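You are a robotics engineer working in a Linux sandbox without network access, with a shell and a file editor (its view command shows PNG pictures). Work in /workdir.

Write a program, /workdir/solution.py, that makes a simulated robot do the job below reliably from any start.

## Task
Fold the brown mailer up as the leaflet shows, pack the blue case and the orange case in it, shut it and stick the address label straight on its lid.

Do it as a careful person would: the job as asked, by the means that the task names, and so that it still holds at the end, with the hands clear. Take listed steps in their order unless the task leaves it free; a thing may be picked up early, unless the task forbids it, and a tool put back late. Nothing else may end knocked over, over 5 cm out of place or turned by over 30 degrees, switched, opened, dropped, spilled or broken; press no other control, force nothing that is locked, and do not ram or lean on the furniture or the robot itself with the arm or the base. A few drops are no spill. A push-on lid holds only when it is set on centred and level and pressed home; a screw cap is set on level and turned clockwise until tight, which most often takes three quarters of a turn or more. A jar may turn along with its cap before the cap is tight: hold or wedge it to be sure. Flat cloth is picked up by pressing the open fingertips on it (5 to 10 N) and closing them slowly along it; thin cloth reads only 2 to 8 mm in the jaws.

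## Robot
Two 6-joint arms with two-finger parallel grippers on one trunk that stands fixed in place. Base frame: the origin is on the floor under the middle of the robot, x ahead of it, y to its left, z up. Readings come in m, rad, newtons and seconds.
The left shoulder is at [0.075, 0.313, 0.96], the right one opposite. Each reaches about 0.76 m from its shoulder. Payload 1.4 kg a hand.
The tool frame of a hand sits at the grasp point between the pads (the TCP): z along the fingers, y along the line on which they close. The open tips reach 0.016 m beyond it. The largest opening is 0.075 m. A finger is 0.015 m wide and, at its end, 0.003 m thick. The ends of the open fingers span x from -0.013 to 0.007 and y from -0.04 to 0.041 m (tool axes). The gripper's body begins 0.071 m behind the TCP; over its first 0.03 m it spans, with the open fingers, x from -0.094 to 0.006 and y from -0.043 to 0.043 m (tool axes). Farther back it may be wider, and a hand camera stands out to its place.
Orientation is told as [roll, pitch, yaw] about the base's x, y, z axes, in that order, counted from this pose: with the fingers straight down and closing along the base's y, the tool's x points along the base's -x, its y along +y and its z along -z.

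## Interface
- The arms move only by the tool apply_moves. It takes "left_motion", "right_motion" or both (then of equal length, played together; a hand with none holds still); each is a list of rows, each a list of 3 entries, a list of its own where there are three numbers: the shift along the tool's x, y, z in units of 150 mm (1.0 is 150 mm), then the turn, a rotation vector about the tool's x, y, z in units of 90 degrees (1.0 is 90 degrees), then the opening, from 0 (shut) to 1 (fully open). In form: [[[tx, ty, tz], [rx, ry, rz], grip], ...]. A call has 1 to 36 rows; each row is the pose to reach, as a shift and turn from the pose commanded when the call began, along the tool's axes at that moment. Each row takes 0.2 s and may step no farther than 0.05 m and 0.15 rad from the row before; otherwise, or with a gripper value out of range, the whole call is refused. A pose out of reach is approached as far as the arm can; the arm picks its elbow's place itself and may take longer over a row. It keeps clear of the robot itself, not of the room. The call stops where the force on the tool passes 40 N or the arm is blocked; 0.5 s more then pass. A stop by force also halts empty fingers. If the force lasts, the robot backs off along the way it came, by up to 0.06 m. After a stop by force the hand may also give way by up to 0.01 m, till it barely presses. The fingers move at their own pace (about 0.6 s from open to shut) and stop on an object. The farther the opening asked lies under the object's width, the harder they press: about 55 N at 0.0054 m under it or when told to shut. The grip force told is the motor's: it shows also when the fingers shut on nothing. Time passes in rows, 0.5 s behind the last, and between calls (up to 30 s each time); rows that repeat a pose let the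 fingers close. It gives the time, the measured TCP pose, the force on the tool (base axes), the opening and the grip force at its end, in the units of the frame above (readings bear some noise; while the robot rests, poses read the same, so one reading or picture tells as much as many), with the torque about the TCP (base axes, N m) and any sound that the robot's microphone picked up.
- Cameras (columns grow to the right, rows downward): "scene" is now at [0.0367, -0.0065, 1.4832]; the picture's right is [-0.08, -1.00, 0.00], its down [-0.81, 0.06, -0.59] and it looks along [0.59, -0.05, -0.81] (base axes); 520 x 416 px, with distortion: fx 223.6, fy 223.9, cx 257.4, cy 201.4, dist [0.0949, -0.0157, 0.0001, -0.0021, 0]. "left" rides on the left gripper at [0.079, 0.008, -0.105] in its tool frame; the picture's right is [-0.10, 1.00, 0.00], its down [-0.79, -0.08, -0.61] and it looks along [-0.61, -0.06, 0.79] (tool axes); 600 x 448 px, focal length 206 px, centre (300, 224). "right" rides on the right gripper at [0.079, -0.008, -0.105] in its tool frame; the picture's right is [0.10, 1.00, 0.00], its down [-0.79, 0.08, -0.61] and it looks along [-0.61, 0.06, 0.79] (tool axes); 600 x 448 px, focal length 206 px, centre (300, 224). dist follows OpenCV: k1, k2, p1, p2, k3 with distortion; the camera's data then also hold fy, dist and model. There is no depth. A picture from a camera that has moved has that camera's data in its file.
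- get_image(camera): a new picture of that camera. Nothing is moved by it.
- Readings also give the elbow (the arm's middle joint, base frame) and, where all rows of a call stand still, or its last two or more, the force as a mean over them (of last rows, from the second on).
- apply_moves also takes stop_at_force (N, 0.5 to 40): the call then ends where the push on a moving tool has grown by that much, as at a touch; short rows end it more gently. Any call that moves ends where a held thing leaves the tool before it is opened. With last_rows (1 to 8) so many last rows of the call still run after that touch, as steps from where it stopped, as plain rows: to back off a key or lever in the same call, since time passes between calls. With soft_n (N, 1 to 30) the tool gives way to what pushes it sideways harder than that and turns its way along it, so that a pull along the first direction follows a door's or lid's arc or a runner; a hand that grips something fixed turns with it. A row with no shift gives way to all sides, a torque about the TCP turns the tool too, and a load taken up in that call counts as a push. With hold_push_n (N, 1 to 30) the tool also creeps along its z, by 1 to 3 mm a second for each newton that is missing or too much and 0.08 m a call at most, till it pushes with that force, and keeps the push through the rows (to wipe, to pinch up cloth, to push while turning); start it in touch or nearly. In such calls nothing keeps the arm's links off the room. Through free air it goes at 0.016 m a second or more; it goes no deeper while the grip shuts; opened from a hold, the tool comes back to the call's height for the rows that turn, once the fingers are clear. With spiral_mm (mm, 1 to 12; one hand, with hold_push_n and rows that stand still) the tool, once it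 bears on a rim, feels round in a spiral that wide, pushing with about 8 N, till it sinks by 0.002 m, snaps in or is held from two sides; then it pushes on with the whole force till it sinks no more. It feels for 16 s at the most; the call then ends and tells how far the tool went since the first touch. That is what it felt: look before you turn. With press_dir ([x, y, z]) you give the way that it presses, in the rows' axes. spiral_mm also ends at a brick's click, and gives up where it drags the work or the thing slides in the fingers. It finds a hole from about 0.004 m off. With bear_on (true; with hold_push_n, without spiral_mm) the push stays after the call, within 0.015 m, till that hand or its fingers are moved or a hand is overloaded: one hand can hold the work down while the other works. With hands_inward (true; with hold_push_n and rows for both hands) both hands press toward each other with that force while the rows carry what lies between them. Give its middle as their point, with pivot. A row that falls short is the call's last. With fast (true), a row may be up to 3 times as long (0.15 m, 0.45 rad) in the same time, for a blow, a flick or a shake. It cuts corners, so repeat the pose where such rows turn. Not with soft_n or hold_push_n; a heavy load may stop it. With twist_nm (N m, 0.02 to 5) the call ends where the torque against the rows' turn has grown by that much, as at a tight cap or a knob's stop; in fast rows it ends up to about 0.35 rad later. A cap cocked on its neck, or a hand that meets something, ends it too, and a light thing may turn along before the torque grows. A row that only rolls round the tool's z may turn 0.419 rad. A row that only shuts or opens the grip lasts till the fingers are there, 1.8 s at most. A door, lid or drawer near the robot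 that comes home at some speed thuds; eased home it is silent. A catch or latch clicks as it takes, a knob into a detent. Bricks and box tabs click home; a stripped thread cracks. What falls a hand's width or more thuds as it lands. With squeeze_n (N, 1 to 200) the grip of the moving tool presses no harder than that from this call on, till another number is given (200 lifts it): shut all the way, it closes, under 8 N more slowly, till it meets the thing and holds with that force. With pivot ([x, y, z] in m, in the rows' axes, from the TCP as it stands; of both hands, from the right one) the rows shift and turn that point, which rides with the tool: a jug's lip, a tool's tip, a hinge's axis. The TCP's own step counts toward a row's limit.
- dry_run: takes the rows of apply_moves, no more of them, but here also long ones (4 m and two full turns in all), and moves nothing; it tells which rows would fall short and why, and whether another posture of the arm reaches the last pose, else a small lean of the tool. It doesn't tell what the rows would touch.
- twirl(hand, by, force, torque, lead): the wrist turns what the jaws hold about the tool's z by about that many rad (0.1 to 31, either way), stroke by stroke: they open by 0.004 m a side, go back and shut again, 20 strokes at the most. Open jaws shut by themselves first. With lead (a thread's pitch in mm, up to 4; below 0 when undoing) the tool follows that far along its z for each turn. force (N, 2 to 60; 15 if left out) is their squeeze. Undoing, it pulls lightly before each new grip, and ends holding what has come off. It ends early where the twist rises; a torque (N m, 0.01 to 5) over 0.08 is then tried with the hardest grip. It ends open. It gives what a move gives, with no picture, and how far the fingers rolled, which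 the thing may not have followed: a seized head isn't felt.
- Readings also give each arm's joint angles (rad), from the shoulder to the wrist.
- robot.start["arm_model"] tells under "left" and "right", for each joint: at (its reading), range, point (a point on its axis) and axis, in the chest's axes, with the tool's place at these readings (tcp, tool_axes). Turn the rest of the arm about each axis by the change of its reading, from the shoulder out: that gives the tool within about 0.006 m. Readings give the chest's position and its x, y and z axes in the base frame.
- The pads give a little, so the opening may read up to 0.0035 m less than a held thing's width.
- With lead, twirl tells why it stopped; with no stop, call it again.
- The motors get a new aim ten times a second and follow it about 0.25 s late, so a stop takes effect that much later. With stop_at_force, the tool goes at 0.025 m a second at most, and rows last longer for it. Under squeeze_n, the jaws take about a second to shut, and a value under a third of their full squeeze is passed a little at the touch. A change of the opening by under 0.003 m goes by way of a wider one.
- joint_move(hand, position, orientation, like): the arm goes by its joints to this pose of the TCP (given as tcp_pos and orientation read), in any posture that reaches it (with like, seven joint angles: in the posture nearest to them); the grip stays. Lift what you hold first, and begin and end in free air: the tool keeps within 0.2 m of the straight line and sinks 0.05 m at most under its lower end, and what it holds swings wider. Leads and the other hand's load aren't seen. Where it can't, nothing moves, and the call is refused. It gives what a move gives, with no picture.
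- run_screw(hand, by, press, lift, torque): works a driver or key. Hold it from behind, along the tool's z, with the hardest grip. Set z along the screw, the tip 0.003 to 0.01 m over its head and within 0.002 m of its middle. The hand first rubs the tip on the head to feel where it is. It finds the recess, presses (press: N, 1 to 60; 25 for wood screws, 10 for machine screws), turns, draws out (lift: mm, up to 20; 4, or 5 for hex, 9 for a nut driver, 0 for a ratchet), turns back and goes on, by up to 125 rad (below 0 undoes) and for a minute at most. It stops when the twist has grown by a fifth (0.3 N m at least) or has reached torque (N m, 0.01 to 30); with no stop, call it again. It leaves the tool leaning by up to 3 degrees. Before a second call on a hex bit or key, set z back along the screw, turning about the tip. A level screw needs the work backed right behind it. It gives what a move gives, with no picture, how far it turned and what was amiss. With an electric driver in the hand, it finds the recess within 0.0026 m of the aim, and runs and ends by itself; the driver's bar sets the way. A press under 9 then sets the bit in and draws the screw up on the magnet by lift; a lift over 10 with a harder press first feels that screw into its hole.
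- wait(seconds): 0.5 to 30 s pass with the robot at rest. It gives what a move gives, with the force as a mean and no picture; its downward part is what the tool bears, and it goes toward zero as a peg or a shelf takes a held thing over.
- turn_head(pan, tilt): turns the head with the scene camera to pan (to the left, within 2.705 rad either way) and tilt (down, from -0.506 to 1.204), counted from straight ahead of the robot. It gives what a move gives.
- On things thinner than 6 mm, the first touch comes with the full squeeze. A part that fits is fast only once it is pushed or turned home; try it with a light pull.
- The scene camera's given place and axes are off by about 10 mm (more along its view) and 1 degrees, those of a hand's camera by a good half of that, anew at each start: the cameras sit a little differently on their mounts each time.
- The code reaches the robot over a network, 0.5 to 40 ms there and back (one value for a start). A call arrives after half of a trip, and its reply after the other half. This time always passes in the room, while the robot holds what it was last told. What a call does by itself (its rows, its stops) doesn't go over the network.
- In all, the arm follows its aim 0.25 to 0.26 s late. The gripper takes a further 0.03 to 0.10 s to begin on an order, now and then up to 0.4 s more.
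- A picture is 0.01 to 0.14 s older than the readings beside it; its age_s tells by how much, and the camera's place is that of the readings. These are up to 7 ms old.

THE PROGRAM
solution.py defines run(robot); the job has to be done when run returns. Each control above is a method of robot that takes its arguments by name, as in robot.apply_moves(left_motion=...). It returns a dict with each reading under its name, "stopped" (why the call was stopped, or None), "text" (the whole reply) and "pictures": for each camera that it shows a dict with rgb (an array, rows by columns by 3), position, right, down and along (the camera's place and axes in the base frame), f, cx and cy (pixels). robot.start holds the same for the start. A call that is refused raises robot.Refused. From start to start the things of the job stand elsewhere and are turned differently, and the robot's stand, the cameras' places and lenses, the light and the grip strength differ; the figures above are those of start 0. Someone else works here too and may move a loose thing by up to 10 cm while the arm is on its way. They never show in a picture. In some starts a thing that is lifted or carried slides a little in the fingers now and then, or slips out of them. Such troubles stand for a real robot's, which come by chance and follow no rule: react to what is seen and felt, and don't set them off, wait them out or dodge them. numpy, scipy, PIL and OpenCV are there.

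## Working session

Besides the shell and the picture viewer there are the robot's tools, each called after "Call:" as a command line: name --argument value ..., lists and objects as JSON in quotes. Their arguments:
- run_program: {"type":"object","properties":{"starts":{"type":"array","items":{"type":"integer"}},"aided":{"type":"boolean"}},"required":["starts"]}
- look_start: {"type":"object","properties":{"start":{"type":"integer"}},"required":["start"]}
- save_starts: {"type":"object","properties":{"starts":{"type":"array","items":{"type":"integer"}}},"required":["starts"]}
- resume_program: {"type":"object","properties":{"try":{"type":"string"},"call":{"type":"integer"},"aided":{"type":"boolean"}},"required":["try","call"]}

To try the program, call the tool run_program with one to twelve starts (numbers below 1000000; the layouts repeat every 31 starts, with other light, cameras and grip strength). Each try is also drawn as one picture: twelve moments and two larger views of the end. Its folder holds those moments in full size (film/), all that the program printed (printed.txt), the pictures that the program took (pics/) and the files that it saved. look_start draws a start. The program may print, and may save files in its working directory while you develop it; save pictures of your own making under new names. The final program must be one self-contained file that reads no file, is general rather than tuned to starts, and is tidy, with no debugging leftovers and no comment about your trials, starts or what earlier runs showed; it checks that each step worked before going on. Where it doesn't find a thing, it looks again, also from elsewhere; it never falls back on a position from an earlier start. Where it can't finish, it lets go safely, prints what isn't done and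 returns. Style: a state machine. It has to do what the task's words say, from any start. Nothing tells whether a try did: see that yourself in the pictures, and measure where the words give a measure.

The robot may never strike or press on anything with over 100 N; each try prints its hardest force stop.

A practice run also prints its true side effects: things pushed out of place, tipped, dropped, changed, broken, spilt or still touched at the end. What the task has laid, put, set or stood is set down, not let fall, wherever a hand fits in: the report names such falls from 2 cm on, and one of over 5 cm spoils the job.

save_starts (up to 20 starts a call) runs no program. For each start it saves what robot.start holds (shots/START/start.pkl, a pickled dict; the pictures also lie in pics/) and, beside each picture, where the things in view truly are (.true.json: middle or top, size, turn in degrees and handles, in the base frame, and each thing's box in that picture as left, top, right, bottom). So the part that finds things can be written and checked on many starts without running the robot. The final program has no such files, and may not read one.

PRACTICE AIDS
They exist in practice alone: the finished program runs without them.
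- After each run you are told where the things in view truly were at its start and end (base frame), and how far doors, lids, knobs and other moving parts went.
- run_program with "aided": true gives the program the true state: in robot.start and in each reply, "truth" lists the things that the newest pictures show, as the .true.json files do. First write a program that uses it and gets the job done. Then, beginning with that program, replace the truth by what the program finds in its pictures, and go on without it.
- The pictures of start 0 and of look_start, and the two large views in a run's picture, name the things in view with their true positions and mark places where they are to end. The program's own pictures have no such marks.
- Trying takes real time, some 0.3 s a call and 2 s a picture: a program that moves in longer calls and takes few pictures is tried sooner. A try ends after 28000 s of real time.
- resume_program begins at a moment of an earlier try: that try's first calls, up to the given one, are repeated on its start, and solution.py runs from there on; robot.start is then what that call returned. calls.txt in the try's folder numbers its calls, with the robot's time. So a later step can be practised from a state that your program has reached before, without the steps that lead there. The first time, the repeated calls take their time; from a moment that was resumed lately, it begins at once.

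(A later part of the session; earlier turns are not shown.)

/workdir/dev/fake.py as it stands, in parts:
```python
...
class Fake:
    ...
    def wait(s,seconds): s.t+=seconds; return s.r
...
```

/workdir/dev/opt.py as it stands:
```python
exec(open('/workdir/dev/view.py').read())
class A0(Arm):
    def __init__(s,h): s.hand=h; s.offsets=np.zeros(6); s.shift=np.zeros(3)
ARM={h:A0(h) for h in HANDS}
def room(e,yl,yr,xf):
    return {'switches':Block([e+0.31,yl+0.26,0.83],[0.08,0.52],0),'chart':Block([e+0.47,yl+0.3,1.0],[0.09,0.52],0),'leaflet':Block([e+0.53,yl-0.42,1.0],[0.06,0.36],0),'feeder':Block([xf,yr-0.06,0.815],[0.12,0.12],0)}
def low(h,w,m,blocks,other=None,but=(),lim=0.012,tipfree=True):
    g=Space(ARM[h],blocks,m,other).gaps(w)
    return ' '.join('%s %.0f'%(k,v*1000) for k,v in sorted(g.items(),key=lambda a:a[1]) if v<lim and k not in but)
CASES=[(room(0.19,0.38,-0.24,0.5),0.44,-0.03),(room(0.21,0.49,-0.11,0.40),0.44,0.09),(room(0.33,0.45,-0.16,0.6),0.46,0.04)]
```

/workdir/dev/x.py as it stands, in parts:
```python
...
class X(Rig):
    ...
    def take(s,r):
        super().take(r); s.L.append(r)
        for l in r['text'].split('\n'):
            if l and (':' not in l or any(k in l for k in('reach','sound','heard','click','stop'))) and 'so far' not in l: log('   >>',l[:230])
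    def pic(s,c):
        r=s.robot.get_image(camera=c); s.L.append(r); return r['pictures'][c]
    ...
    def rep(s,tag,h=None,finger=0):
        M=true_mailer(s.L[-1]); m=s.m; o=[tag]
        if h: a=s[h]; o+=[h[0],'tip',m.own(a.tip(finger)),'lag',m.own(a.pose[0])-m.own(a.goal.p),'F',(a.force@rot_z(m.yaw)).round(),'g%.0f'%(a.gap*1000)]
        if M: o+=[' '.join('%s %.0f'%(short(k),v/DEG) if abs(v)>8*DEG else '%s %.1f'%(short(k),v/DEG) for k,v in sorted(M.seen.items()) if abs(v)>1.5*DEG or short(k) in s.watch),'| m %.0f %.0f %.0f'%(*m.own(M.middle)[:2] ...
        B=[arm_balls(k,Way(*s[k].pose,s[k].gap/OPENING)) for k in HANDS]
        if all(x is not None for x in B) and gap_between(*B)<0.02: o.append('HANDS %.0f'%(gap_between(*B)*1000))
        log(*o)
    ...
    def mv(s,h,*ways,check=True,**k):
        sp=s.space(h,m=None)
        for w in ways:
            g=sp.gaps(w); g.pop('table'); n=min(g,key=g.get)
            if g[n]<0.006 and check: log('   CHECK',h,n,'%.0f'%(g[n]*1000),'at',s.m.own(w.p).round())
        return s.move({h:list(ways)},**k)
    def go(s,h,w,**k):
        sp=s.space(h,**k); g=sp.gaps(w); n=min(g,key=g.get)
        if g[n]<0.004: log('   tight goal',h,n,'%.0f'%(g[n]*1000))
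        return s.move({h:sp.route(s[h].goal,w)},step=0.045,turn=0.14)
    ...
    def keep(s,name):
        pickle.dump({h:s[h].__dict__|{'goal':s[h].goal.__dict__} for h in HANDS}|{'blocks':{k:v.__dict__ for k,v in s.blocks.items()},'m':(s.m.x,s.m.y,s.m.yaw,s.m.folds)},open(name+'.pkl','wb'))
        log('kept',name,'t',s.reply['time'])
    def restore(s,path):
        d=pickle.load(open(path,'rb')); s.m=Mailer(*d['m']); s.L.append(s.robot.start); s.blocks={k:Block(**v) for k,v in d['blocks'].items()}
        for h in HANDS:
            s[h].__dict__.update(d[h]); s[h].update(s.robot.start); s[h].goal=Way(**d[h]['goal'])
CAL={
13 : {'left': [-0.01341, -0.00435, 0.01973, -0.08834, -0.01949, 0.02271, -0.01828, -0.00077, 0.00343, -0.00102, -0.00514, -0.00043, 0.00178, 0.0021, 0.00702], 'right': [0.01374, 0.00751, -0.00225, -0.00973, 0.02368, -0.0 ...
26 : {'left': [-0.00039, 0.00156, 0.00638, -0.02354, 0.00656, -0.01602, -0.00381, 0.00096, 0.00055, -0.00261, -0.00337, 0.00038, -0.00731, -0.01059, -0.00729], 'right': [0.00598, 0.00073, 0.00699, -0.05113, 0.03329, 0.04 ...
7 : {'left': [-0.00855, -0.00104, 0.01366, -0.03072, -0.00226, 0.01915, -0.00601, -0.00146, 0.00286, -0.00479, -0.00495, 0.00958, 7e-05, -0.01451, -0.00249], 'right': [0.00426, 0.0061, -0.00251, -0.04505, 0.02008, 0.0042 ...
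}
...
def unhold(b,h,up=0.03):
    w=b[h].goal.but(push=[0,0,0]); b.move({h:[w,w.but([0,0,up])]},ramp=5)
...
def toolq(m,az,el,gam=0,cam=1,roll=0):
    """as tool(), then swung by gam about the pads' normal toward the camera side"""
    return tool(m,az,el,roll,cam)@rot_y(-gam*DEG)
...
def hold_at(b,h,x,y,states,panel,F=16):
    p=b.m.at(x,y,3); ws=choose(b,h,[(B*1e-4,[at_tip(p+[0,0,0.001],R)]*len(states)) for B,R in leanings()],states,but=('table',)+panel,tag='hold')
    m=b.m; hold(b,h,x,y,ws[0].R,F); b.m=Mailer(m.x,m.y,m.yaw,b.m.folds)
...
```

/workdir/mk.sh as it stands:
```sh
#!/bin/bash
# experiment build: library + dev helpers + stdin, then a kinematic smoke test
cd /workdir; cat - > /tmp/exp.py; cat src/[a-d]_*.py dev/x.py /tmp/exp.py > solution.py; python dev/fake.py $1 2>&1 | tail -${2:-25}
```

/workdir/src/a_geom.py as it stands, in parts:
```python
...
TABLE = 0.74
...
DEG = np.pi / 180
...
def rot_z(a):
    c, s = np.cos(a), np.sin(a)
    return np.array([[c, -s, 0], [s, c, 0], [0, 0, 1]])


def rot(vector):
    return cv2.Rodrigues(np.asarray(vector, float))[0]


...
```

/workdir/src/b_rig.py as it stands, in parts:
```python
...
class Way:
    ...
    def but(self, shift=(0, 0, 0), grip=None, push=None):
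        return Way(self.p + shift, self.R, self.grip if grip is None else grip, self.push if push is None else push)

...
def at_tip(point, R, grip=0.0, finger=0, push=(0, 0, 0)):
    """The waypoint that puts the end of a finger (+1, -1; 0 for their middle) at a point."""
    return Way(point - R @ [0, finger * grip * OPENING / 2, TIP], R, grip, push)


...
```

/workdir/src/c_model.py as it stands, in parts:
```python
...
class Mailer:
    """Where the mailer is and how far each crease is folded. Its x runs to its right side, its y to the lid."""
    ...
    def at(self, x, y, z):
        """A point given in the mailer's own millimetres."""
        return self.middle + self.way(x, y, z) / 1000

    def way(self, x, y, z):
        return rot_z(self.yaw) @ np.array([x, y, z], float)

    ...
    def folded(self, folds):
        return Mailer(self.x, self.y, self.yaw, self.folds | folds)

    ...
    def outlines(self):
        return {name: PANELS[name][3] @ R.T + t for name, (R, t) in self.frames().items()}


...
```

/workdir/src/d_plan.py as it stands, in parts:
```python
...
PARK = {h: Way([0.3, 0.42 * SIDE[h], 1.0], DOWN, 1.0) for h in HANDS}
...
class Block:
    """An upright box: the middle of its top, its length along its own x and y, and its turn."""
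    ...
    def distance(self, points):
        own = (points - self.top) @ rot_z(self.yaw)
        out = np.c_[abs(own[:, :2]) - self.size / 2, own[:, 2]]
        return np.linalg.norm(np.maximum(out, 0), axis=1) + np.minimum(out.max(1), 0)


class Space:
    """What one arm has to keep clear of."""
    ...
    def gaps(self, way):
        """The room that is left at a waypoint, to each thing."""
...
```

Call:
resume_program --try "runs/046_start13" --call 36 --aided true

```text
start 13: the program ran to its end; ended at 177 s after 30 calls; force stops 0; side effects: pin mailer front is still touched; picture: runs/048_start13/film.png
truly, at the start (base frame, m): brown mailer middle [0.431, -0.007, 0.741], turned -88.0 degrees; blue case middle [0.578, 0.268, 0.748], turned 11.0 degrees; brown mailer inside top [0.435, -0.006, 0.743], turned -88.0 degrees; orange case middle [0.593, 0.175, 0.748], turned 90.0 degrees; address label middle [0.512, -0.339, 0.815], turned -79.0 degrees; brown mailer right front ear middle [0.359, -0.11, 0.741], turned to -0.0 degrees (shut 90.0, open 0.0); brown mailer right outer wall middle [0.434, -0.118, 0.741], turned to -0.0 degrees (shut 90.0, open 0.0); brown mailer front wall middle [0.354, -0.009, 0.741], turned to 0.0 degrees (shut 90.0, open 0.0); brown mailer right wall top middle [0.435, -0.148, 0.741], turned to -0.0 degrees (shut 90.0, open 0.0); brown mailer left front ear middle [0.352, 0.092, 0.741], turned to -0.0 degrees (shut 90.0, open 0.0); brown mailer right inner wall middle [0.436, -0.178, 0.741], turned to -0.0 degrees (shut 90.0, open 0.0); brown mailer left inner wall middle [0.426, 0.165, 0.741], turned to -0.0 degrees (shut 90.0, open 0.0); brown mailer left wall top middle [0.427, 0.135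, 0.741], turned to -0.0 degrees (shut 90.0, open 0.0); brown mailer left outer wall middle [0.428, 0.104, 0.741], turned to -0.0 degrees (shut 90.0, open 0.0); brown mailer right back ear middle [0.51, -0.106, 0.741], turned to 0.0 degrees (shut 90.0, open 0.0); brown mailer back wall middle [0.508, -0.004, 0.741], turned to -0.0 degrees (shut 90.0, open 0.0)
truly, at the end (base frame, m): brown mailer middle [0.451, 0.031, 0.742], turned -177.0 degrees; blue case middle [0.61, 0.298, 0.748], turned 9.0 degrees; brown mailer inside top [0.451, 0.027, 0.743], turned -177.0 degrees; orange case middle [0.327, 0.348, 0.751], turned 1.0 degrees; address label middle [0.512, -0.339, 0.815], turned -79.0 degrees; brown mailer front wall middle [0.448, 0.08, 0.769], turned to 89.6 degrees (shut 90.0, open 0.0); brown mailer right front ear middle [0.347, 0.075, 0.768], turned to -1.1 degrees (shut 90.0, open 0.0); brown mailer right outer wall middle [0.34, 0.024, 0.742], turned to 0.1 degrees (shut 90.0, open 0.0); brown mailer right wall top middle [0.31, 0.022, 0.742], turned to 0.7 degrees (shut 90.0, open 0.0); brown mailer right inner wall middle [0.28, 0.02, 0.742], turned to 0.9 degrees (shut 90.0, open 0.0); brown mailer back wall middle [0.456, -0.047, 0.742], turned to 0.0 degrees (shut 90.0, open 0.0); brown mailer right back ear middle [0.355, -0.051, 0.742], turned to 1.1 degrees (shut 90.0, open 0.0); brown mailer left front ear middle [0.549, 0.087, 0.768], turned to -1.6 degrees (shut 90.0, open 0.0); brown mailer left outer wall middle [0.562, 0.037, 0.743], turned to 3.1 degrees (shut 90.0, open 0.0); brown mailer left back ear middle [0.557, -0.039, 0.742], turned to 1.0 degrees (shut 90.0, open 0.0); brown mailer left wall top middle [0.593, 0.039, 0.745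], turned to 0.7 degrees (shut 90.0, open 0.0)
truly, parts that move: brown mailer right front ear turns from 90 (shut) to 0 (open) degrees: -0 at the start, -6.2 to 1.4 on the way, -1.1 at the end; brown mailer right outer wall turns from 90 (shut) to 0 (open) degrees: -0 at the start, -0.5 to 9.5 on the way, 0.1 at the end; brown mailer front wall turns from 90 (shut) to 0 (open) degrees: 0 at the start, -1.5 to 139.1 on the way, 89.6 at the end; brown mailer right wall top turns from 90 (shut) to 0 (open) degrees: -0 at the start, -0.1 to 3 on the way, 0.7 at the end; brown mailer left front ear turns from 90 (shut) to 0 (open) degrees: -0 at the start, -11.2 to 0.1 on the way, -1.6 at the end; brown mailer right inner wall turns from 90 (shut) to 0 (open) degrees: -0 at the start, -0 to 2.5 on the way, 0.9 at the end; brown mailer left inner wall turns from 90 (shut) to 0 (open) degrees: -0 at the start, -5.3 to 6.5 on the way, 1 at the end; brown mailer left wall top turns from 90 (shut) to 0 (open) degrees: -0 at the start, -3.1 to 6.1 on the way, 0.7 at the end
```

```bash
cd /workdir; ./l
```

```text
lifted l tip [-184.5   -7.5  111.3] lag [ 1.8  6.9 -4.7] F [ 1.  1. -2.] g2 back 6.2 front 0.1 lo 13 rbe 8 ri 2.5 ro 10 rt 3.0 | m -9 -3 -5 z36 t18
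   at front wall [-13.  -78.5  48. ]
   at right front ear [ 84.  -86.7  21. ]
   at left front ear [-109.7  -69.4   75. ]
   at right inner wall [159.2 -16.1   8. ]
around r tip [ 20.3 -81.   38.6] lag [-0.7  0.4  0.1] F [-0. -0.  1.] g53 back 3.1 front -1.5 li 3.6 lo 6.3 lt 3.6 | m -5 -9 -5 z51 t18
pinched r tip [ 15.2 -67.6  61.3] lag [-5.6 13.3 21.4] F [-0.  1.  2.] g2 back 1.0 front 9 li -5.3 lo 37 lt -3.1 | m -14 -7 -2 z47 t12
handed r tip [ 17.2 -72.9  49.5] lag [-3.6  8.2 10.3] F [-1.  1. -0.] g2 back 5.9 front 8 lo 14 | m -12 -12 -1 z31 t15
   at front wall [-12.7 -85.2  55. ]
   at right front ear [ 88.5 -86.5  54. ]
   at left front ear [-114.1  -81.7   55. ]
kept handed t 106.7
down r tip [ 26.9 -65.5  21.9] lag [-4.9  4.3  5.7] F [ 0.  1. -0.] g2 back 7.0 front 25 lo 14 | m -4 -6 0 z8 t8
at 90 r tip [ 29.  -51.4  21.1] lag [-2.9 -1.8 -5.4] F [-1. -1.  1.] g2 back 3.6 front 86 lfe -11 lo 11 | m -2 1 0 z5 t4
  held r tip [ 29.2 -51.   21.1] lag [-2.6 -1.5 -5.4] F [-1. -2.  1.] g2 back 3.6 front 86 lfe -10 lo 10 | m -2 1 1 z5 t4
  rest r tip [ 32.5 -65.   20.2] lag [ 0.5 -1.2 -1.7] F [ 0.  1. -1.] g37 back 0.1 front 48 lo 10 | m 3 -6 -1 
  later r tip [ 32.3 -65.2  20.3] lag [ 0.3 -1.3 -1.6] F [-1.  0. -0.] g37 back 0.1 front 48 lo 10 | m 3 -6 -1 
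   CHECK right joints -52 at [ 37. -62.  40.]
at 115 r tip [ 33.2 -35.6  22.5] lag [ 1.2  3.  -1.6] F [1. 0. 4.] g2 back 0.1 front 114 lfe -9 lo 6.3 | m 0 5 0 
  held r tip [ 33.2 -35.4  22.4] lag [ 1.2  3.2 -1.7] F [-1. -1.  2.] g2 back 0.1 front 114 lfe -8 lo 6.0 | m 0 5 0 
   CHECK right joints -52 at [ 37. -62.  40.]
   CHECK right joints -52 at [ 37. -62.  40.]
  rest r tip [ 41.1 -48.   23.8] lag [ 9.1  9.1 -1.5] F [-0.  0.  0.] g37 back -0.0 front 66 lfe -2.3 lo 3.2 | m 0 4 -1 
  later r tip [ 41.1 -48.1  23.8] lag [ 9.1  9.  -1.5] F [-0.  0.  1.] g37 back -0.0 front 66 lfe -2.3 lo 3.2 | m 0 4 -1 
   CHECK right joints -52 at [ 37. -62.  40.]
at 140 r tip [ 32.6 -30.3  17. ] lag [ 0.6 -0.2 -0.5] F [-1. -1.  3.] g2 back 0.3 front 139 lfe -6.1 lo 4.5 rfe -3.8 | m -9 3 0 
  held r tip [ 32.9 -29.5  16.1] lag [ 0.9  0.6 -1.4] F [ 0. -1.  2.] g2 back 0.3 front 139 lfe -6.9 lo 5.2 rfe -6.2 | m -8 3 0 
  rest r tip [ 33.  -51.   26.4] lag [ 1.  -1.5 -0.1] F [1. 1. 1.] g37 back -0.0 front 82 lo 2.9 | m -11 1 -1 
  later r tip [ 33.  -51.1  26.4] lag [ 1.  -1.6 -0.1] F [ 1.  1. -0.] g37 back -0.0 front 82 lo 2.9 | m -11 1 -1 
66 176.8 s get_image
```

```bash
cd /workdir; grep -n " 106.7" runs/048_start13/calls.txt; cat >> dev/x.py <<'E'
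def plate_pinch(m,th,phi,r=16,x=29,gam=20,g=0,push=(0,0),up=0):
    """pinch on the front wall while the floor stands at th about the back crease"""
    t,u=th*DEG,(th+phi)*DEG
    return at_tip(m.at(x,49.4-98.8*np.cos(t)-r*np.cos(u),1.5+98.8*np.sin(t)+r*np.sin(u)+up),toolq(m,-90,th+phi,gam,1),g,push=m.way(0,*push))
def about_crease(m,yaw,y0=49.4,to=None):
    c=m.at(0,y0,0) if to is None else np.array([*to,TABLE]); p=c-rot_z(yaw*DEG)@[0,y0/1000,0]; return Mailer(p[0],p[1],yaw*DEG)
E
./mk.sh <<'E'
def run(robot):
    b=X(robot,CAL[13]); b.restore('/workdir/runs/048_start13/handed.pkl'); b.watch=('front','back'); m=b.m=Mailer(0.465,0.03,-66*DEG)
    P=lambda *a,**k:plate_pinch(b.m,*a,**k); mv=lambda *w,**k:b.mv('right',*w,**k)
    mv(P(18,10,up=12),step=0.015); b.pic('scene'); b.rep('low','right')
    hold_at(b,'left',-15,88,[(m,P(18,10)),(m,P(85,5))],('back','lid')); b.m=m; b.rep('held','right')
    for th in (35,60,85):
        mv(P(th,5,push=2*np.array([np.sin(th*DEG),np.cos(th*DEG)])),step=0.015); b.rep('plate %d'%th,'right')
    mv(P(88,2,push=(2,-6))); unhold(b,'left',0.02); b.m=m; b.go('left',PARK['left'],m=None); b.pic('scene'); b.rep('alone','right'); b.keep('plate')
    mv(P(88,2,push=(0,0),up=4)); ws=[]
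    for k in np.linspace(0,1,9): b.m=about_crease(m,-66-110*k,to=m.at(0,49.4,0)[:2]*(1-k)+k*np.array([.45,.03])); ws.append(P(88,2,up=4))
    mv(*ws); b.pic('scene'); b.rep('spun','right')
    for th,f in((90,(2,-7)),(105,(1,-7)),(120,(0,-6)),(132,(-1,-5)),(143,(-1.5,-5))):
        mv(P(th,0,push=f),step=0.015); b.rep('plate %d'%th,'right')
    b.take(robot.wait(seconds=6)); b.pic('scene'); b.rep('held','right')
    mv(P(120,0,push=(0,-3)),P(90,0,up=4)); b.rep('back','right'); m2=b.m; ws=[]
    for k in np.linspace(0,1,8): b.m=about_crease(m2,-176+96*k,to=m2.at(0,49.4,0)[:2]*(1-k)+k*np.array([.50,.04])); ws.append(P(88,2,up=4))
    mv(*ws); mv(P(60,0,up=8),P(36,4,up=4),P(20,22,push=(0,-2)),P(0,50,push=(0,-3)),P(0,70,push=(0,-4)),P(0,94,push=(0,-5)),step=0.015); b.pic('scene'); b.rep('up','right'); b.keep('walls')
E
```

```text
44:44 106.7 s apply_moves
45:45 106.7 s get_image
   CHECK right joints -52 at [ 34.  41. 131.]
   CHECK right joints -52 at [ 34.  46. 131.]
   CHECK right joints -52 at [ 34.  46. 135.]
   CHECK right joints -52 at [-70.  67. 135.]
   CHECK right joints -52 at [-54.  70. 135.]
   CHECK right joints -52 at [ 34.  46. 135.]
fake time 47
```

```bash
cd /workdir; python - <<'E'
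s=open('dev/x.py').read()
s=s.replace("toolq(m,-90,th+phi,gam,1),g,push=m.way(0,*push))","toolq(m,-90,th+phi,gam,np.sign(x)),g,push=m.way(0,*push))")
open('dev/x.py','w').write(s)
E
./mk.sh <<'E'
def run(robot):
    b=X(robot,CAL[13]); b.restore('/workdir/runs/048_start13/handed.pkl'); b.watch=('front','back'); m=b.m=Mailer(0.455,0.01,-66*DEG)
    P=lambda *a,**k:plate_pinch(b.m,*a,**k); mv=lambda *w,**k:b.mv('right',*w,**k)
    mv(P(18,10,up=12),step=0.015); b.pic('scene'); b.rep('low','right')
    hold_at(b,'left',-15,88,[(m,P(18,10)),(m,P(85,5))],('back','lid')); b.m=m; b.rep('held','right')
    for th in (35,60,85):
        mv(P(th,5,push=2*np.array([np.sin(th*DEG),np.cos(th*DEG)])),step=0.015); b.rep('plate %d'%th,'right')
    mv(P(88,2,push=(2,-6))); unhold(b,'left',0.02); b.m=m
    P=lambda *a,**k:plate_pinch(b.m,*a,x=-62,gam=38,r=22,**k); mv=lambda *w,**k:b.mv('left',*w,**k)
    b.blocks['plate']=Block(m.at(0,48,156),[0.25,0.01],m.yaw); b.go('left',P(88,2,g=.6,up=50),m=None); del b.blocks['plate']
    mv(P(88,2,g=.6),step=0.015); b.pic('scene'); b.rep('around','left'); mv(P(88,2),rest=1); mv(P(88,2,push=(2,-5)))
    w=b['right'].goal; b.mv('right',w.but(push=[0,0,0]),w.but(grip=.5,push=[0,0,0]),w.but([0,0,.05],grip=.5,push=[0,0,0])); b.go('right',PARK['right'],m=None); b.pic('scene'); b.rep('alone','left'); b.keep('plate')
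    mv(P(88,2,push=(0,0),up=4)); ws=[]
    for k in np.linspace(0,1,7): b.m=about_crease(m,-66+60*k,to=m.at(0,49.4,0)[:2]*(1-k)+k*np.array([.46,.03])); ws.append(P(88,2,up=4))
    mv(*ws); b.pic('scene'); b.rep('spun','left')
    for th,f in((90,(2,-7)),(105,(1,-7)),(120,(0,-6)),(132,(-1,-5)),(143,(-1.5,-5))):
        mv(P(th,0,push=f),step=0.015); b.rep('plate %d'%th,'left')
    b.take(robot.wait(seconds=6)); b.pic('scene'); b.rep('held','left')
    mv(P(120,0,push=(0,-3)),P(90,0,up=4)); b.rep('back','left'); m2=b.m; ws=[]
    for k in np.linspace(0,1,8): b.m=about_crease(m2,-6-90*k,to=m2.at(0,49.4,0)[:2]*(1-k)+k*np.array([.49,.03])); ws.append(P(88,2,up=4))
    mv(*ws); mv(P(60,0,up=8),P(40,4,up=4),P(20,28,push=(0,-2)),P(0,55,push=(0,-3)),P(0,75,push=(0,-4)),P(0,92,push=(0,-5)),step=0.015); b.pic('scene'); b.rep('up','left'); b.keep('walls')
E
```

```text
   CHECK right joints -52 at [ 34.  41. 131.]
   CHECK right joints -52 at [ 34.  46. 131.]
   CHECK right joints -52 at [ 34.  46. 131.]
   CHECK right joints -52 at [ 34.  46. 131.]
   CHECK right joints -52 at [ 34.  46. 181.]
fake time 55
```

```bash
cd /workdir; cat > /tmp/s1.py <<'E'
exec(open('/workdir/dev/opt.py').read())
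def sc(h,ws,blocks):
    o=(9,'')
    for i,w in enumerate(ws):
        g=Space(ARM[h],blocks).gaps(w); n=min(g,key=g.get)
        if g[n]<o[0]: o=(g[n],'%s%d%s'%(h[0],i,n[:5]))
    return o
def foot(m,blocks): 
    P=np.vstack(list(m.outlines().values())); return min((b.distance(P).min()-0.005,'f'+k[:4]) for k,b in blocks.items())
for gam in (20,35,45):
  for yaw in (-66,-50,-35,-20,0):
    o=[]
    for blocks,X0,Y0 in CASES:
        best=(-9,)
        for X in np.arange(0.36,0.52,0.02):
            for Y in np.arange(-0.1,0.16,0.025):
                m=Mailer(X,Y,yaw*DEG); f=foot(m,blocks)
                if f[0]<max(best[0],0): continue
                s=min(f,sc('right',[plate_pinch(m,t,p,x=45,gam=gam,r=22) for t,p in((18,10),(50,5),(82,2))],blocks))
                if s[0]<best[0]: continue
                s=min(s,sc('left',[plate_pinch(m,82,2,x=-45,gam=35,r=22,up=u) for u in(0,35)],blocks))
                if s[0]>best[0]: best=(s[0],s[1],X,Y)
        o.append('%.0f %s %.2f %.2f'%(best[0]*1000,*best[1:]) if len(best)>1 else '-')
    print(gam,yaw,' | '.join(o))
E
time python /tmp/s1.py
```

```text
20 -66 5 r0trunk 0.42 0.07 | 2 r0trunk 0.38 0.12 | 19 r0trunk 0.44 0.05
20 -50 24 r0feede 0.42 0.02 | -15 r0feede 0.36 0.10 | 23 r0trunk 0.40 0.05
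20 -35 39 r0trunk 0.36 0.05 | -15 r0feede 0.36 0.05 | 39 r0trunk 0.36 0.05
20 -20 -52 r2joint 0.36 0.07 | -52 r2joint 0.36 0.07 | -52 r2joint 0.36 0.07
20 0 -142 r0joint 0.36 0.15 | -142 r0joint 0.36 0.15 | -142 r0joint 0.36 0.15
35 -66 19 fleaf 0.42 0.10 | 10 r2joint 0.40 0.15 | 38 r0trunk 0.44 0.07
35 -50 38 r0trunk 0.38 0.07 | -11 r0feede 0.36 0.12 | 39 ffeed 0.38 0.02
35 -35 -20 r0joint 0.36 0.05 | -31 r0feede 0.36 0.05 | -20 r0joint 0.36 0.05
35 -20 -58 r0joint 0.36 0.15 | -58 r0joint 0.36 0.15 | -58 r0joint 0.36 0.15
35 0 -206 r1joint 0.48 -0.10 | -207 r1joint 0.36 0.10 | -207 r1joint 0.36 0.10
45 -66 30 fleaf 0.42 0.12 | 16 r0feede 0.40 0.15 | 32 r0table 0.42 0.07
45 -50 32 r0table 0.36 0.02 | -3 r0feede 0.36 0.12 | 32 r0table 0.36 0.02
45 -35 -52 r2joint 0.36 0.12 | -52 r2joint 0.36 0.12 | -52 r2joint 0.36 0.12
45 -20 -165 r0joint 0.36 0.15 | -165 r0joint 0.36 0.15 | -165 r0joint 0.36 0.15
45 0 -199 r1joint 0.38 -0.08 | -215 r1joint 0.50 -0.00 | -199 r1joint 0.38 -0.08
real	0m5.782s
user	0m5.879s
sys	0m0.092s
```

```bash
cd /workdir; sed -e 's/Mailer(0.455,0.01,-66\*DEG)/Mailer(0.41,0.02,-52*DEG)/; s/-66+60\*k/-52+46*k/; s/P(85,5)/P(80,3)/; s/(35,60,85)/(35,60,80)/; s/mv(P(88,2,push=(2,-6)))/mv(P(84,2,push=(2,-6)))/; s/P(88,2,g=.6/P(84,2,g=.6/g; s/mv(P(88,2),rest=1); mv(P(88,2,push=(2,-5)))/mv(P(84,2),rest=1); mv(P(84,2,push=(2,-5)))/' /tmp/exp.py > /tmp/e2.py; ./mk.sh < /tmp/e2.py
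```

```text
   CHECK right joints -52 at [ 34.  37. 181.]
fake time 56
```

Call:
resume_program --try "runs/048_start13" --call 45 --aided true

```text
start 13: the program ran to its end; ended at 150 s after 31 calls; force stops 0; side effects: pin mailer front is still touched; picture: runs/049_start13/film.png
truly, at the start (base frame, m): brown mailer middle [0.431, -0.007, 0.741], turned -88.0 degrees; blue case middle [0.578, 0.268, 0.748], turned 11.0 degrees; brown mailer inside top [0.435, -0.006, 0.743], turned -88.0 degrees; orange case middle [0.593, 0.175, 0.748], turned 90.0 degrees; address label middle [0.512, -0.339, 0.815], turned -79.0 degrees; brown mailer right front ear middle [0.359, -0.11, 0.741], turned to -0.0 degrees (shut 90.0, open 0.0); brown mailer right outer wall middle [0.434, -0.118, 0.741], turned to -0.0 degrees (shut 90.0, open 0.0); brown mailer front wall middle [0.354, -0.009, 0.741], turned to 0.0 degrees (shut 90.0, open 0.0); brown mailer right wall top middle [0.435, -0.148, 0.741], turned to -0.0 degrees (shut 90.0, open 0.0); brown mailer left front ear middle [0.352, 0.092, 0.741], turned to -0.0 degrees (shut 90.0, open 0.0); brown mailer right inner wall middle [0.436, -0.178, 0.741], turned to -0.0 degrees (shut 90.0, open 0.0); brown mailer left inner wall middle [0.426, 0.165, 0.741], turned to -0.0 degrees (shut 90.0, open 0.0); brown mailer left wall top middle [0.427, 0.135, 0.741], turned to -0.0 degrees (shut 90.0, open 0.0); brown mailer left outer wall middle [0.428, 0.104, 0.741], turned to -0.0 degrees (shut 90.0, open 0.0); brown mailer right back ear middle [0.51, -0.106, 0.741], turned to 0.0 degrees (shut 90.0, open 0.0); brown mailer back wall middle [0.508, -0.004, 0.741], turned to -0.0 degrees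 (shut 90.0, open 0.0)
truly, at the end (base frame, m): brown mailer middle [0.459, 0.057, 0.79], turned -11.0 degrees; blue case middle [0.61, 0.298, 0.748], turned 9.0 degrees; brown mailer inside top [0.459, 0.059, 0.787], turned -11.0 degrees; orange case middle [0.327, 0.348, 0.751], turned 1.0 degrees; brown mailer left front ear middle [0.357, 0.058, 0.865], turned to -0.7 degrees (shut 90.0, open 0.0); brown mailer front wall middle [0.457, 0.039, 0.864], turned to 16.8 degrees (shut 90.0, open 0.0); brown mailer right front ear middle [0.556, 0.02, 0.861], turned to 1.2 degrees (shut 90.0, open 0.0); brown mailer left outer wall middle [0.351, 0.081, 0.793], turned to 7.3 degrees (shut 90.0, open 0.0); brown mailer left wall top middle [0.322, 0.091, 0.795], turned to 0.8 degrees (shut 90.0, open 0.0); brown mailer left inner wall middle [0.294, 0.101, 0.798], turned to 0.9 degrees (shut 90.0, open 0.0); brown mailer left back ear middle [0.367, 0.118, 0.743], turned to -5.2 degrees (shut 90.0, open 0.0); brown mailer right outer wall middle [0.568, 0.036, 0.789], turned to 2.4 degrees (shut 90.0, open 0.0); brown mailer back wall middle [0.467, 0.1, 0.743], turned to 69.9 degrees (shut 90.0, open 0.0); brown mailer right wall top middle [0.599, 0.032, 0.788], turned to 0.7 degrees (shut 90.0, open 0.0); brown mailer right inner wall middle [0.628, 0.028, 0.789], turned to 0.9 degrees (shut 90.0, open 0.0); brown mailer left lid wing middle [0.391, 0.192, 0.745], turned to 0.5 degrees (shut 90.0, open 0.0)
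truly, parts that move: brown mailer right front ear turns from 90 (shut) to 0 (open) degrees: -0 at the start, -0 to 1.4 on the way, 1.2 at the end; brown mailer right outer wall turns from 90 (shut) to 0 (open) degrees: -0 at the start, -0.5 to 9.5 on the way, 2.4 at the end; brown mailer front wall turns from 90 (shut) to 0 (open) degrees: 0 at the start, -1.5 to 16.8 on the way, 16.8 at the end; brown mailer right wall top turns from 90 (shut) to 0 (open) degrees: -0 at the start, -0.1 to 3 on the way, 0.7 at the end; brown mailer left front ear turns from 90 (shut) to 0 (open) degrees: -0 at the start, -0.7 to 0.1 on the way, -0.7 at the end; brown mailer right inner wall turns from 90 (shut) to 0 (open) degrees: -0 at the start, -0 to 2.5 on the way, 0.9 at the end; brown mailer left inner wall turns from 90 (shut) to 0 (open) degrees: -0 at the start, -5.3 to 6.5 on the way, 0.9 at the end; brown mailer left wall top turns from 90 (shut) to 0 (open) degrees: -0 at the start, -3.1 to 6.1 on the way, 0.8 at the end
```

```bash
cd /workdir; ./l
```

```text
low r tip [ 30.4 -56.1  56.4] lag [1.4 2.5 4.6] F [0. 2. 0.] g2 back 7.0 front 10 lo 14 | m 3 4 -2 z35 t17
chose hold left gap 20 ok lean 15 az 60 cam 178
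hold l tip [-12.9  87.2   3.5] lag [ 2.  -0.9  0.5] F [-0. -1. 18.] g0 back 14 front 5.9 lo 14 lid 8 | m -1 -1 -1 z27 t22
held r tip [ 28.6 -58.3  52.3] lag [-0.3  0.4  0.8] F [-1.  3. -2.] g2 back 14 front 5.9 lo 14 lid 8 | m -1 -1 -1 z27 t22
plate 35 r tip [ 27.6 -45.6  69.3] lag [-1.3 -1.8  0.8] F [ 0. -5. -1.] g2 back 32 front 5.5 lo 14 lid 2.9 | m -1 4 -1 z31 t34
plate 60 r tip [ 27.5  -8.4 103.9] lag [-1.2 -1.6  2.2] F [ 1. -3. -0.] g2 back 55 front 4.0 lbe -2.3 lo 13 lid 5.5 | m 0 21 -1 z49 t61
plate 80 r tip [ 28.7  27.3 120. ] lag [ 0.1 -3.4  5.1] F [ 2. -5. -1.] g2 back 71 front 5.0 lbe -6.2 lo 10 lid 9 | m 0 38 -1 z59 t80
around l tip [-62.2  35.7 120.3] lag [-0.2 -1.8 -1.4] F [ 1.  0. -0.] g45 back 74 front 10 lbe -5.3 lo 6.7 | m -5 57 0 z51 t75 HANDS 8
   CHECK left other arm 6 at [-72.  37. 134.]
   CHECK left other arm 5 at [-72.  37. 134.]
   CHECK right joints -52 at [ 34.  37. 181.]
   >> right hand out of reach, approached as far as the arm can: row 1 (row 1: joint 4 at its end (1 is at the shoulder); short by 0.039 m and 0.122 rad)
alone l tip [-66.2  45.  118.2] lag [-4.   7.  -3.4] F [-0. -0.  3.] g2 back 72 front 11 lbe -5.4 lo 7.1 | m -7 60 0 z51 t73
kept plate t 132.9
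   CHECK left other arm -6 at [-74.  84. 139.]
   CHECK left other arm -18 at [-75.  71. 139.]
   CHECK left other arm -19 at [-74.  59. 139.]
   CHECK left other arm -18 at [-72.  46. 139.]
spun l tip [-70.4  69.7 125.9] lag [-8.1 22.6 -0.1] F [-6.  7.  2.] g2 back 74 front 9 lbe -6.0 lo 7.1 | m -14 85 2 z54 t77 HANDS 7
   CHECK left other arm -8 at [-72.  49. 135.]
   >> left hand out of reach, approached as far as the arm can: row 2 (row 2: the arm would meet the other arm; short by 0.009 m and 0.035 rad)
plate 90 l tip [-70.   70.7 125.5] lag [0. 0. 0.] F [-6.  6.  7.] g2 back 74 front 9 lbe -6.0 lo 7.1 | m -14 86 2 z54 t77 HANDS 7
   >> left hand out of reach, approached as far as the arm can: row 1 (row 1: the arm would meet the other arm; short by 0.013 m and 0.07 rad)
plate 105 l tip [-70.1  70.8 125.3] lag [0. 0. 0.] F [-6.  6.  4.] g2 back 74 front 9 lbe -6.0 lo 7.1 | m -14 86 2 z54 t77 HANDS 7
   >> left hand out of reach, approached as far as the arm can: row 1 (row 1: the arm would meet the other arm; short by 0.013 m and 0.105 rad)
plate 120 l tip [-70.1  70.8 125.3] lag [0. 0. 0.] F [-7.  7.  4.] g2 back 74 front 9 lbe -6.0 lo 7.1 | m -14 86 2 z54 t77 HANDS 7
   >> left hand out of reach, approached as far as the arm can: row 1 (row 1: the arm would meet the other arm; short by 0.012 m and 0.105 rad)
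plate 132 l tip [-70.1  70.8 125.2] lag [0. 0. 0.] F [-6.  7.  6.] g2 back 74 front 9 lbe -6.0 lo 7.1 | m -14 86 2 z54 t77 HANDS 7
   >> left hand out of reach, approached as far as the arm can: row 1 (row 1: the arm would meet the other arm; short by 0.011 m and 0.105 rad)
plate 143 l tip [-70.1  70.8 125.2] lag [0. 0. 0.] F [-5.  6.  5.] g2 back 74 front 9 lbe -6.0 lo 7.1 | m -14 86 2 z54 t77 HANDS 7
held l tip [-70.4  70.8 124.6] lag [-0.3  0.1 -0.6] F [-7.  7.  5.] g2 back 74 front 9 lbe -6.1 lo 7.1 | m -14 86 2 z54 t77 HANDS 7
   CHECK left other arm -6 at [-72.  49. 139.]
   >> left hand out of reach, approached as far as the arm can: row 1 (row 1: the arm would meet the other arm; short by 0.01 m and 0.105 rad)
back l tip [-70.4  70.8 124.6] lag [0. 0. 0.] F [-7.  7.  5.] g2 back 74 front 9 lbe -6.1 lo 7.1 | m -14 86 2 z54 t77 HANDS 7
   CHECK left other arm -8 at [  7. -52. 139.]
   CHECK left other arm 3 at [-10. -47. 139.]
   >> left hand out of reach, approached as far as the arm can: row 3 (row 3: the arm would meet the other arm; short by 0.005 m and 0.07 rad)
   >> left hand out of reach, approached as far as the arm can: row 1 (row 1: the arm would meet the other arm; short by 0.003 m and 0.052 rad)
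up l tip [ -9.3 -43.3 118.4] lag [0. 0. 0.] F [-6. -7.  6.] g2 back 70 front 17 lbe -5.2 lo 7.3 ro 2.4 | m -24 16 85 z49 t70 HANDS 5
kept walls t 150.0
76 150.0 s get_image
```

```bash
cd /workdir; python - <<'E'
s=open('/tmp/exp.py').read()
s=s.replace("b.mv('right',w.but(push=[0,0,0]),w.but(grip=.5,push=[0,0,0]),w.but([0,0,.05],grip=.5,push=[0,0,0]))","w=w.but(push=[0,0,0]); b.mv('right',w,w.but(grip=.4),rest=1); b.mv('right',w.but(m.way(.025,0,.012),grip=.4),w.but(m.way(.06,-.005,.022),grip=.4),w.but(m.way(.11,-.04,.022),grip=.4))")
s=s.replace("push=2*np.array([np.sin(th*DEG),np.cos(th*DEG)]))","push=2*np.array([np.sin(th*DEG),np.cos(th*DEG)])+th/25*np.array([np.cos(th*DEG),-np.sin(th*DEG)]))")
s=s.replace("P=lambda *a,**k:plate_pinch(b.m,*a,**k)","P=lambda *a,**k:plate_pinch(b.m,*a,r=19,**k)")
open('/tmp/e2.py','w').write(s)
E
./mk.sh < /tmp/e2.py
```

```text
   CHECK right joints 3 at [ 94.  32. 156.]
fake time 56
```

Call:
resume_program --try "runs/048_start13" --call 45 --aided true

```text
start 13: the program ran to its end; ended at 162 s after 32 calls; force stops 0; side effects: none; picture: runs/050_start13/film.png
truly, at the start (base frame, m): brown mailer middle [0.431, -0.007, 0.741], turned -88.0 degrees; blue case middle [0.578, 0.268, 0.748], turned 11.0 degrees; brown mailer inside top [0.435, -0.006, 0.743], turned -88.0 degrees; orange case middle [0.593, 0.175, 0.748], turned 90.0 degrees; address label middle [0.512, -0.339, 0.815], turned -79.0 degrees; brown mailer right front ear middle [0.359, -0.11, 0.741], turned to -0.0 degrees (shut 90.0, open 0.0); brown mailer right outer wall middle [0.434, -0.118, 0.741], turned to -0.0 degrees (shut 90.0, open 0.0); brown mailer front wall middle [0.354, -0.009, 0.741], turned to 0.0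 degrees (shut 90.0, open 0.0); brown mailer right wall top middle [0.435, -0.148, 0.741], turned to -0.0 degrees (shut 90.0, open 0.0); brown mailer left front ear middle [0.352, 0.092, 0.741], turned to -0.0 degrees (shut 90.0, open 0.0); brown mailer right inner wall middle [0.436, -0.178, 0.741], turned to -0.0 degrees (shut 90.0, open 0.0); brown mailer left inner wall middle [0.426, 0.165, 0.741], turned to -0.0 degrees (shut 90.0, open 0.0); brown mailer left wall top middle [0.427, 0.135, 0.741], turned to -0.0 degrees (shut 90.0, open 0.0); brown mailer left outer wall middle [0.428, 0.104, 0.741], turned to -0.0 degrees (shut 90.0, open 0.0); brown mailer right back ear middle [0.51, -0.106, 0.741], turned to 0.0 degrees (shut 90.0, open 0.0); brown mailer back wall middle [0.508, -0.004, 0.741], turned to -0.0 degrees (shut 90.0, open 0.0)
truly, at the end (base frame, m): brown mailer middle [0.468, 0.04, 0.742], turned -35.0 degrees; blue case middle [0.61, 0.298, 0.748], turned 9.0 degrees; brown mailer inside top [0.471, 0.043, 0.743], turned -35.0 degrees; orange case middle [0.327, 0.348, 0.751], turned 1.0 degrees; address label middle [0.512, -0.339, 0.815], turned -79.0 degrees; brown mailer left outer wall middle [0.377, 0.102, 0.746], turned to 10.3 degrees (shut 90.0, open 0.0); brown mailer left wall top middle [0.352, 0.119, 0.752], turned to 0.8 degrees (shut 90.0, open 0.0); brown mailer left back ear middle [0.425, 0.155, 0.757], turned to 0.6 degrees (shut 90.0, open 0.0); brown mailer left inner wall middle [0.328, 0.136, 0.758], turned to 0.9 degrees (shut 90.0, open 0.0); brown mailer left front ear middle [0.342, 0.035, 0.742], turned to 0.2 degrees (shut 90.0, open 0.0); brown mailer left lid wing middle [0.468, 0.202, 0.801], turned to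 0.5 degrees (shut 90.0, open 0.0); brown mailer back wall middle [0.509, 0.099, 0.757], turned to 35.0 degrees (shut 90.0, open 0.0); brown mailer front wall middle [0.425, -0.024, 0.742], turned to 1.2 degrees (shut 90.0, open 0.0); brown mailer lid middle [0.544, 0.15, 0.801], turned to 0.3 degrees (shut 90.0, open 0.0); brown mailer right back ear middle [0.592, 0.04, 0.757], turned to 1.1 degrees (shut 90.0, open 0.0); brown mailer tuck flap middle [0.577, 0.198, 0.843], turned to 1.3 degrees (shut 90.0, open 0.0)
truly, parts that move: brown mailer right front ear turns from 90 (shut) to 0 (open) degrees: -0 at the start, -0 to 1.2 on the way, 1.1 at the end; brown mailer right outer wall turns from 90 (shut) to 0 (open) degrees: -0 at the start, -0.5 to 0.5 on the way, -0 at the end; brown mailer front wall turns from 90 (shut) to 0 (open) degrees: 0 at the start, 0 to 9.3 on the way, 1.2 at the end; brown mailer right wall top turns from 90 (shut) to 0 (open) degrees: -0 at the start, -0 to 0.8 on the way, 0.8 at the end; brown mailer left front ear turns from 90 (shut) to 0 (open) degrees: -0 at the start, -0.6 to 0.2 on the way, 0.2 at the end; brown mailer right inner wall turns from 90 (shut) to 0 (open) degrees: -0 at the start, -0 to 1 on the way, 1 at the end; brown mailer left inner wall turns from 90 (shut) to 0 (open) degrees: -0 at the start, -0 to 1 on the way, 0.9 at the end; brown mailer left wall top turns from 90 (shut) to 0 (open) degrees: -0 at the start, -0 to 0.8 on the way, 0.8 at the end
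```

```bash
cd /workdir; ./l
```

```text
low r tip [ 31.3 -59.   57.9] lag [2.2 2.2 4.7] F [-0.  2.  1.] g2 back 7.0 front 9 lo 14 | m 3 0 -2 z36 t17
chose hold left gap 20 ok lean 15 az 60 cam 178
hold l tip [-11.5  89.6   3.8] lag [3.3 1.3 0.9] F [ 1.  2. 17.] g0 back 13 front 5.4 lo 14 lid 9 | m -1 -3 -1 z28 t22
held r tip [ 28.3 -61.2  54.3] lag [-0.6  0.2  1.4] F [-1.  4. -3.] g2 back 13 front 5.4 lo 14 lid 9 | m -1 -3 -1 z28 t22
plate 35 r tip [ 27.3 -49.5  70. ] lag [-1.5 -3.3 -0.4] F [ 0. -7.  2.] g2 back 29 front 6.5 lo 14 lid 4.7 | m -1 1 -1 z32 t34
plate 60 r tip [ 27.9 -10.4 104.4] lag [-0.8 -2.3  0. ] F [ 1. -7.  3.] g2 back 56 front 4.0 lbe -2.4 lo 12 lid 5.8 | m -1 18 -1 z49 t61
plate 80 r tip [ 28.5  25.2 120. ] lag [-0.2 -5.2  2.1] F [ 2. -2.  3.] g2 back 72 front 4.8 lbe -6.3 lo 10 lid 9 | m -0 36 -1 z59 t81
   >> left hand out of reach, approached as far as the arm can: row 1 (row 1: the arm would meet the other arm; short by 0.005 m and 0.017 rad)
   >> left hand out of reach, approached as far as the arm can: row 1 (row 1: the arm would meet the other arm; short by 0.01 m and 0.105 rad)
around l tip [-11.9  87.5  42.9] lag [0. 0. 0.] F [-1.  0.  1.] g46 back 74 front 6.8 lbe -5.3 lo 6.3 lid 4.0 | m -2 52 0 z55 t79 HANDS 17
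   >> left hand out of reach, approached as far as the arm can: row 1 (row 1: the arm would meet the other arm; short by 0.01 m and 0.105 rad)
   >> left hand out of reach, approached as far as the arm can: row 1 (row 1: the arm would meet the other arm; short by 0.009 m and 0.105 rad)
   CHECK right joints 3 at [ 94.  32. 156.]
alone l tip [-12.   87.6  42.4] lag [0.2 0.1 0. ] F [-0.  1.  0.] g0 back 35 front 1.2 lo 11 | m 19 56 18 
kept plate t 132.4
spun l tip [-61.8  45.6 127.4] lag [ 0.2 -0.3  1.1] F [-1.  1. -1.] g0 back 35 front 1.2 lo 11 | m 5 60 -28 
plate 90 l tip [-91.4  78.8  89.1] lag [-27.8  27.9 -32.1] F [ 0. -1. -0.] g0 back 35 front 1.2 lo 11 | m 5 60 -28 
plate 105 l tip [-94.5 103.   83.7] lag [-30.7  21.  -33. ] F [ 1. -0. -0.] g0 back 35 front 1.2 lo 11 | m 5 60 -28 
plate 120 l tip [-90.6 122.6  77. ] lag [-27.2  12.  -27.7] F [ 1. -0.  0.] g0 back 35 front 1.2 lo 11 | m 5 60 -28 
plate 132 l tip [-84.2 135.1  66.3] lag [-21.2   4.4 -23.8] F [0. 0. 1.] g0 back 35 front 1.2 lo 11 | m 5 60 -28 
plate 143 l tip [-82.5 146.6  52.4] lag [-19.7   0.4 -20.6] F [ 0. -1. -1.] g0 back 35 front 1.2 lo 11 | m 5 60 -28 
held l tip [-82.1 146.7  51.6] lag [-19.4   0.6 -21.4] F [1. 0. 1.] g0 back 35 front 1.2 lo 11 | m 5 60 -28 
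back l tip [-63.8  48.1 125.9] lag [-1.8 -1.3 -0.4] F [-1.  1. -0.] g0 back 35 front 1.2 lo 11 | m 5 60 -28 
up l tip [-70.  -59.9   9.3] lag [ -7.5 -10.8 -13.8] F [-0. -1.  0.] g0 back 35 front 1.2 lo 10 | m -8 26 61 
kept walls t 162.2
77 162.2 s get_image
```

```bash
cd /workdir; cat > /tmp/s2.py <<'E'
exec(open('/tmp/s1.py').read().split('for gam in')[0])
def stand(m,th):
    """outlines with the back wall on the table"""
    O=m.folded({'back':th*DEG}).outlines(); Q=rot(m.way(-th*DEG,0,0)); c=m.at(0,49.4,1.5); return (np.vstack(list(O.values()))-c)@Q.T+c
def foot2(m,blocks):
    P=np.vstack([stand(m,90),stand(m,143)]); return min((b.distance(P).min()-0.005,'f'+k[:4]) for k,b in blocks.items())
for h,gam,yaws in (('right',25,(-120,-135,-150,-165,-180)),('right',35,(-105,-120,-135,-150,-165)),('right',45,(-105,-120,-135,-150))):
  for yaw in yaws:
    o=[]
    for blocks,X0,Y0 in CASES:
        best=(-9,)
        for X in np.arange(0.32,0.52,0.02):
            for Y in np.arange(-0.05,0.2,0.025):
                m=about_crease(Mailer(0,0,0),yaw,to=(X,Y)); f=foot2(m,blocks)
                if f[0]<max(best[0],0): continue
                s=min(f,sc(h,[plate_pinch(m,t,0,x=45,gam=gam,r=22) for t in(88,115,145)],blocks))
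                if s[0]>best[0]: best=(s[0],s[1],X,Y)
        o.append('%.0f %s %.2f %.2f'%(best[0]*1000,*best[1:]) if len(best)>1 else '-')
    print(gam,yaw,' | '.join(o))
E
time python /tmp/s2.py
```

```text
25 -120 68 r2table 0.34 0.10 | 39 r2feede 0.32 0.17 | 68 r2table 0.34 0.10
25 -135 68 r2table 0.38 0.07 | 39 r2feede 0.32 0.17 | 68 r2table 0.38 0.10
25 -150 68 r2table 0.40 0.05 | 56 r2feede 0.36 0.17 | 68 r2table 0.40 0.10
25 -165 59 r0trunk 0.40 0.05 | 47 r0joint 0.38 0.17 | 68 r2table 0.42 0.10
25 -180 64 fleaf 0.42 0.05 | 31 r2feede 0.40 0.12 | 68 r2table 0.42 0.07
35 -105 -11 r2joint 0.32 0.07 | -52 r2joint 0.32 0.12 | -11 r2joint 0.32 0.07
35 -120 67 r2table 0.36 0.07 | 30 r2feede 0.32 0.17 | 67 r2table 0.36 0.10
35 -135 67 r2table 0.40 0.07 | 35 r0trunk 0.32 0.17 | 67 r2table 0.40 0.10
35 -150 67 r2table 0.42 0.15 | 48 r2feede 0.40 0.17 | 67 r2table 0.42 0.12
35 -165 56 fleaf 0.42 0.17 | 60 r0trunk 0.42 0.17 | 67 r2table 0.44 0.10
45 -105 64 r2table 0.32 0.07 | 38 r2feede 0.32 0.17 | 64 r2table 0.32 0.07
45 -120 64 r2table 0.36 0.07 | 28 r2feede 0.32 0.17 | 64 r2table 0.36 0.07
45 -135 64 r2table 0.40 0.07 | 38 r2feede 0.36 0.17 | 64 r2table 0.40 0.10
45 -150 64 r2table 0.42 0.15 | 54 r2feede 0.42 0.17 | 64 r2table 0.42 0.07
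real	0m8.154s
user	0m8.141s
sys	0m0.088s
```

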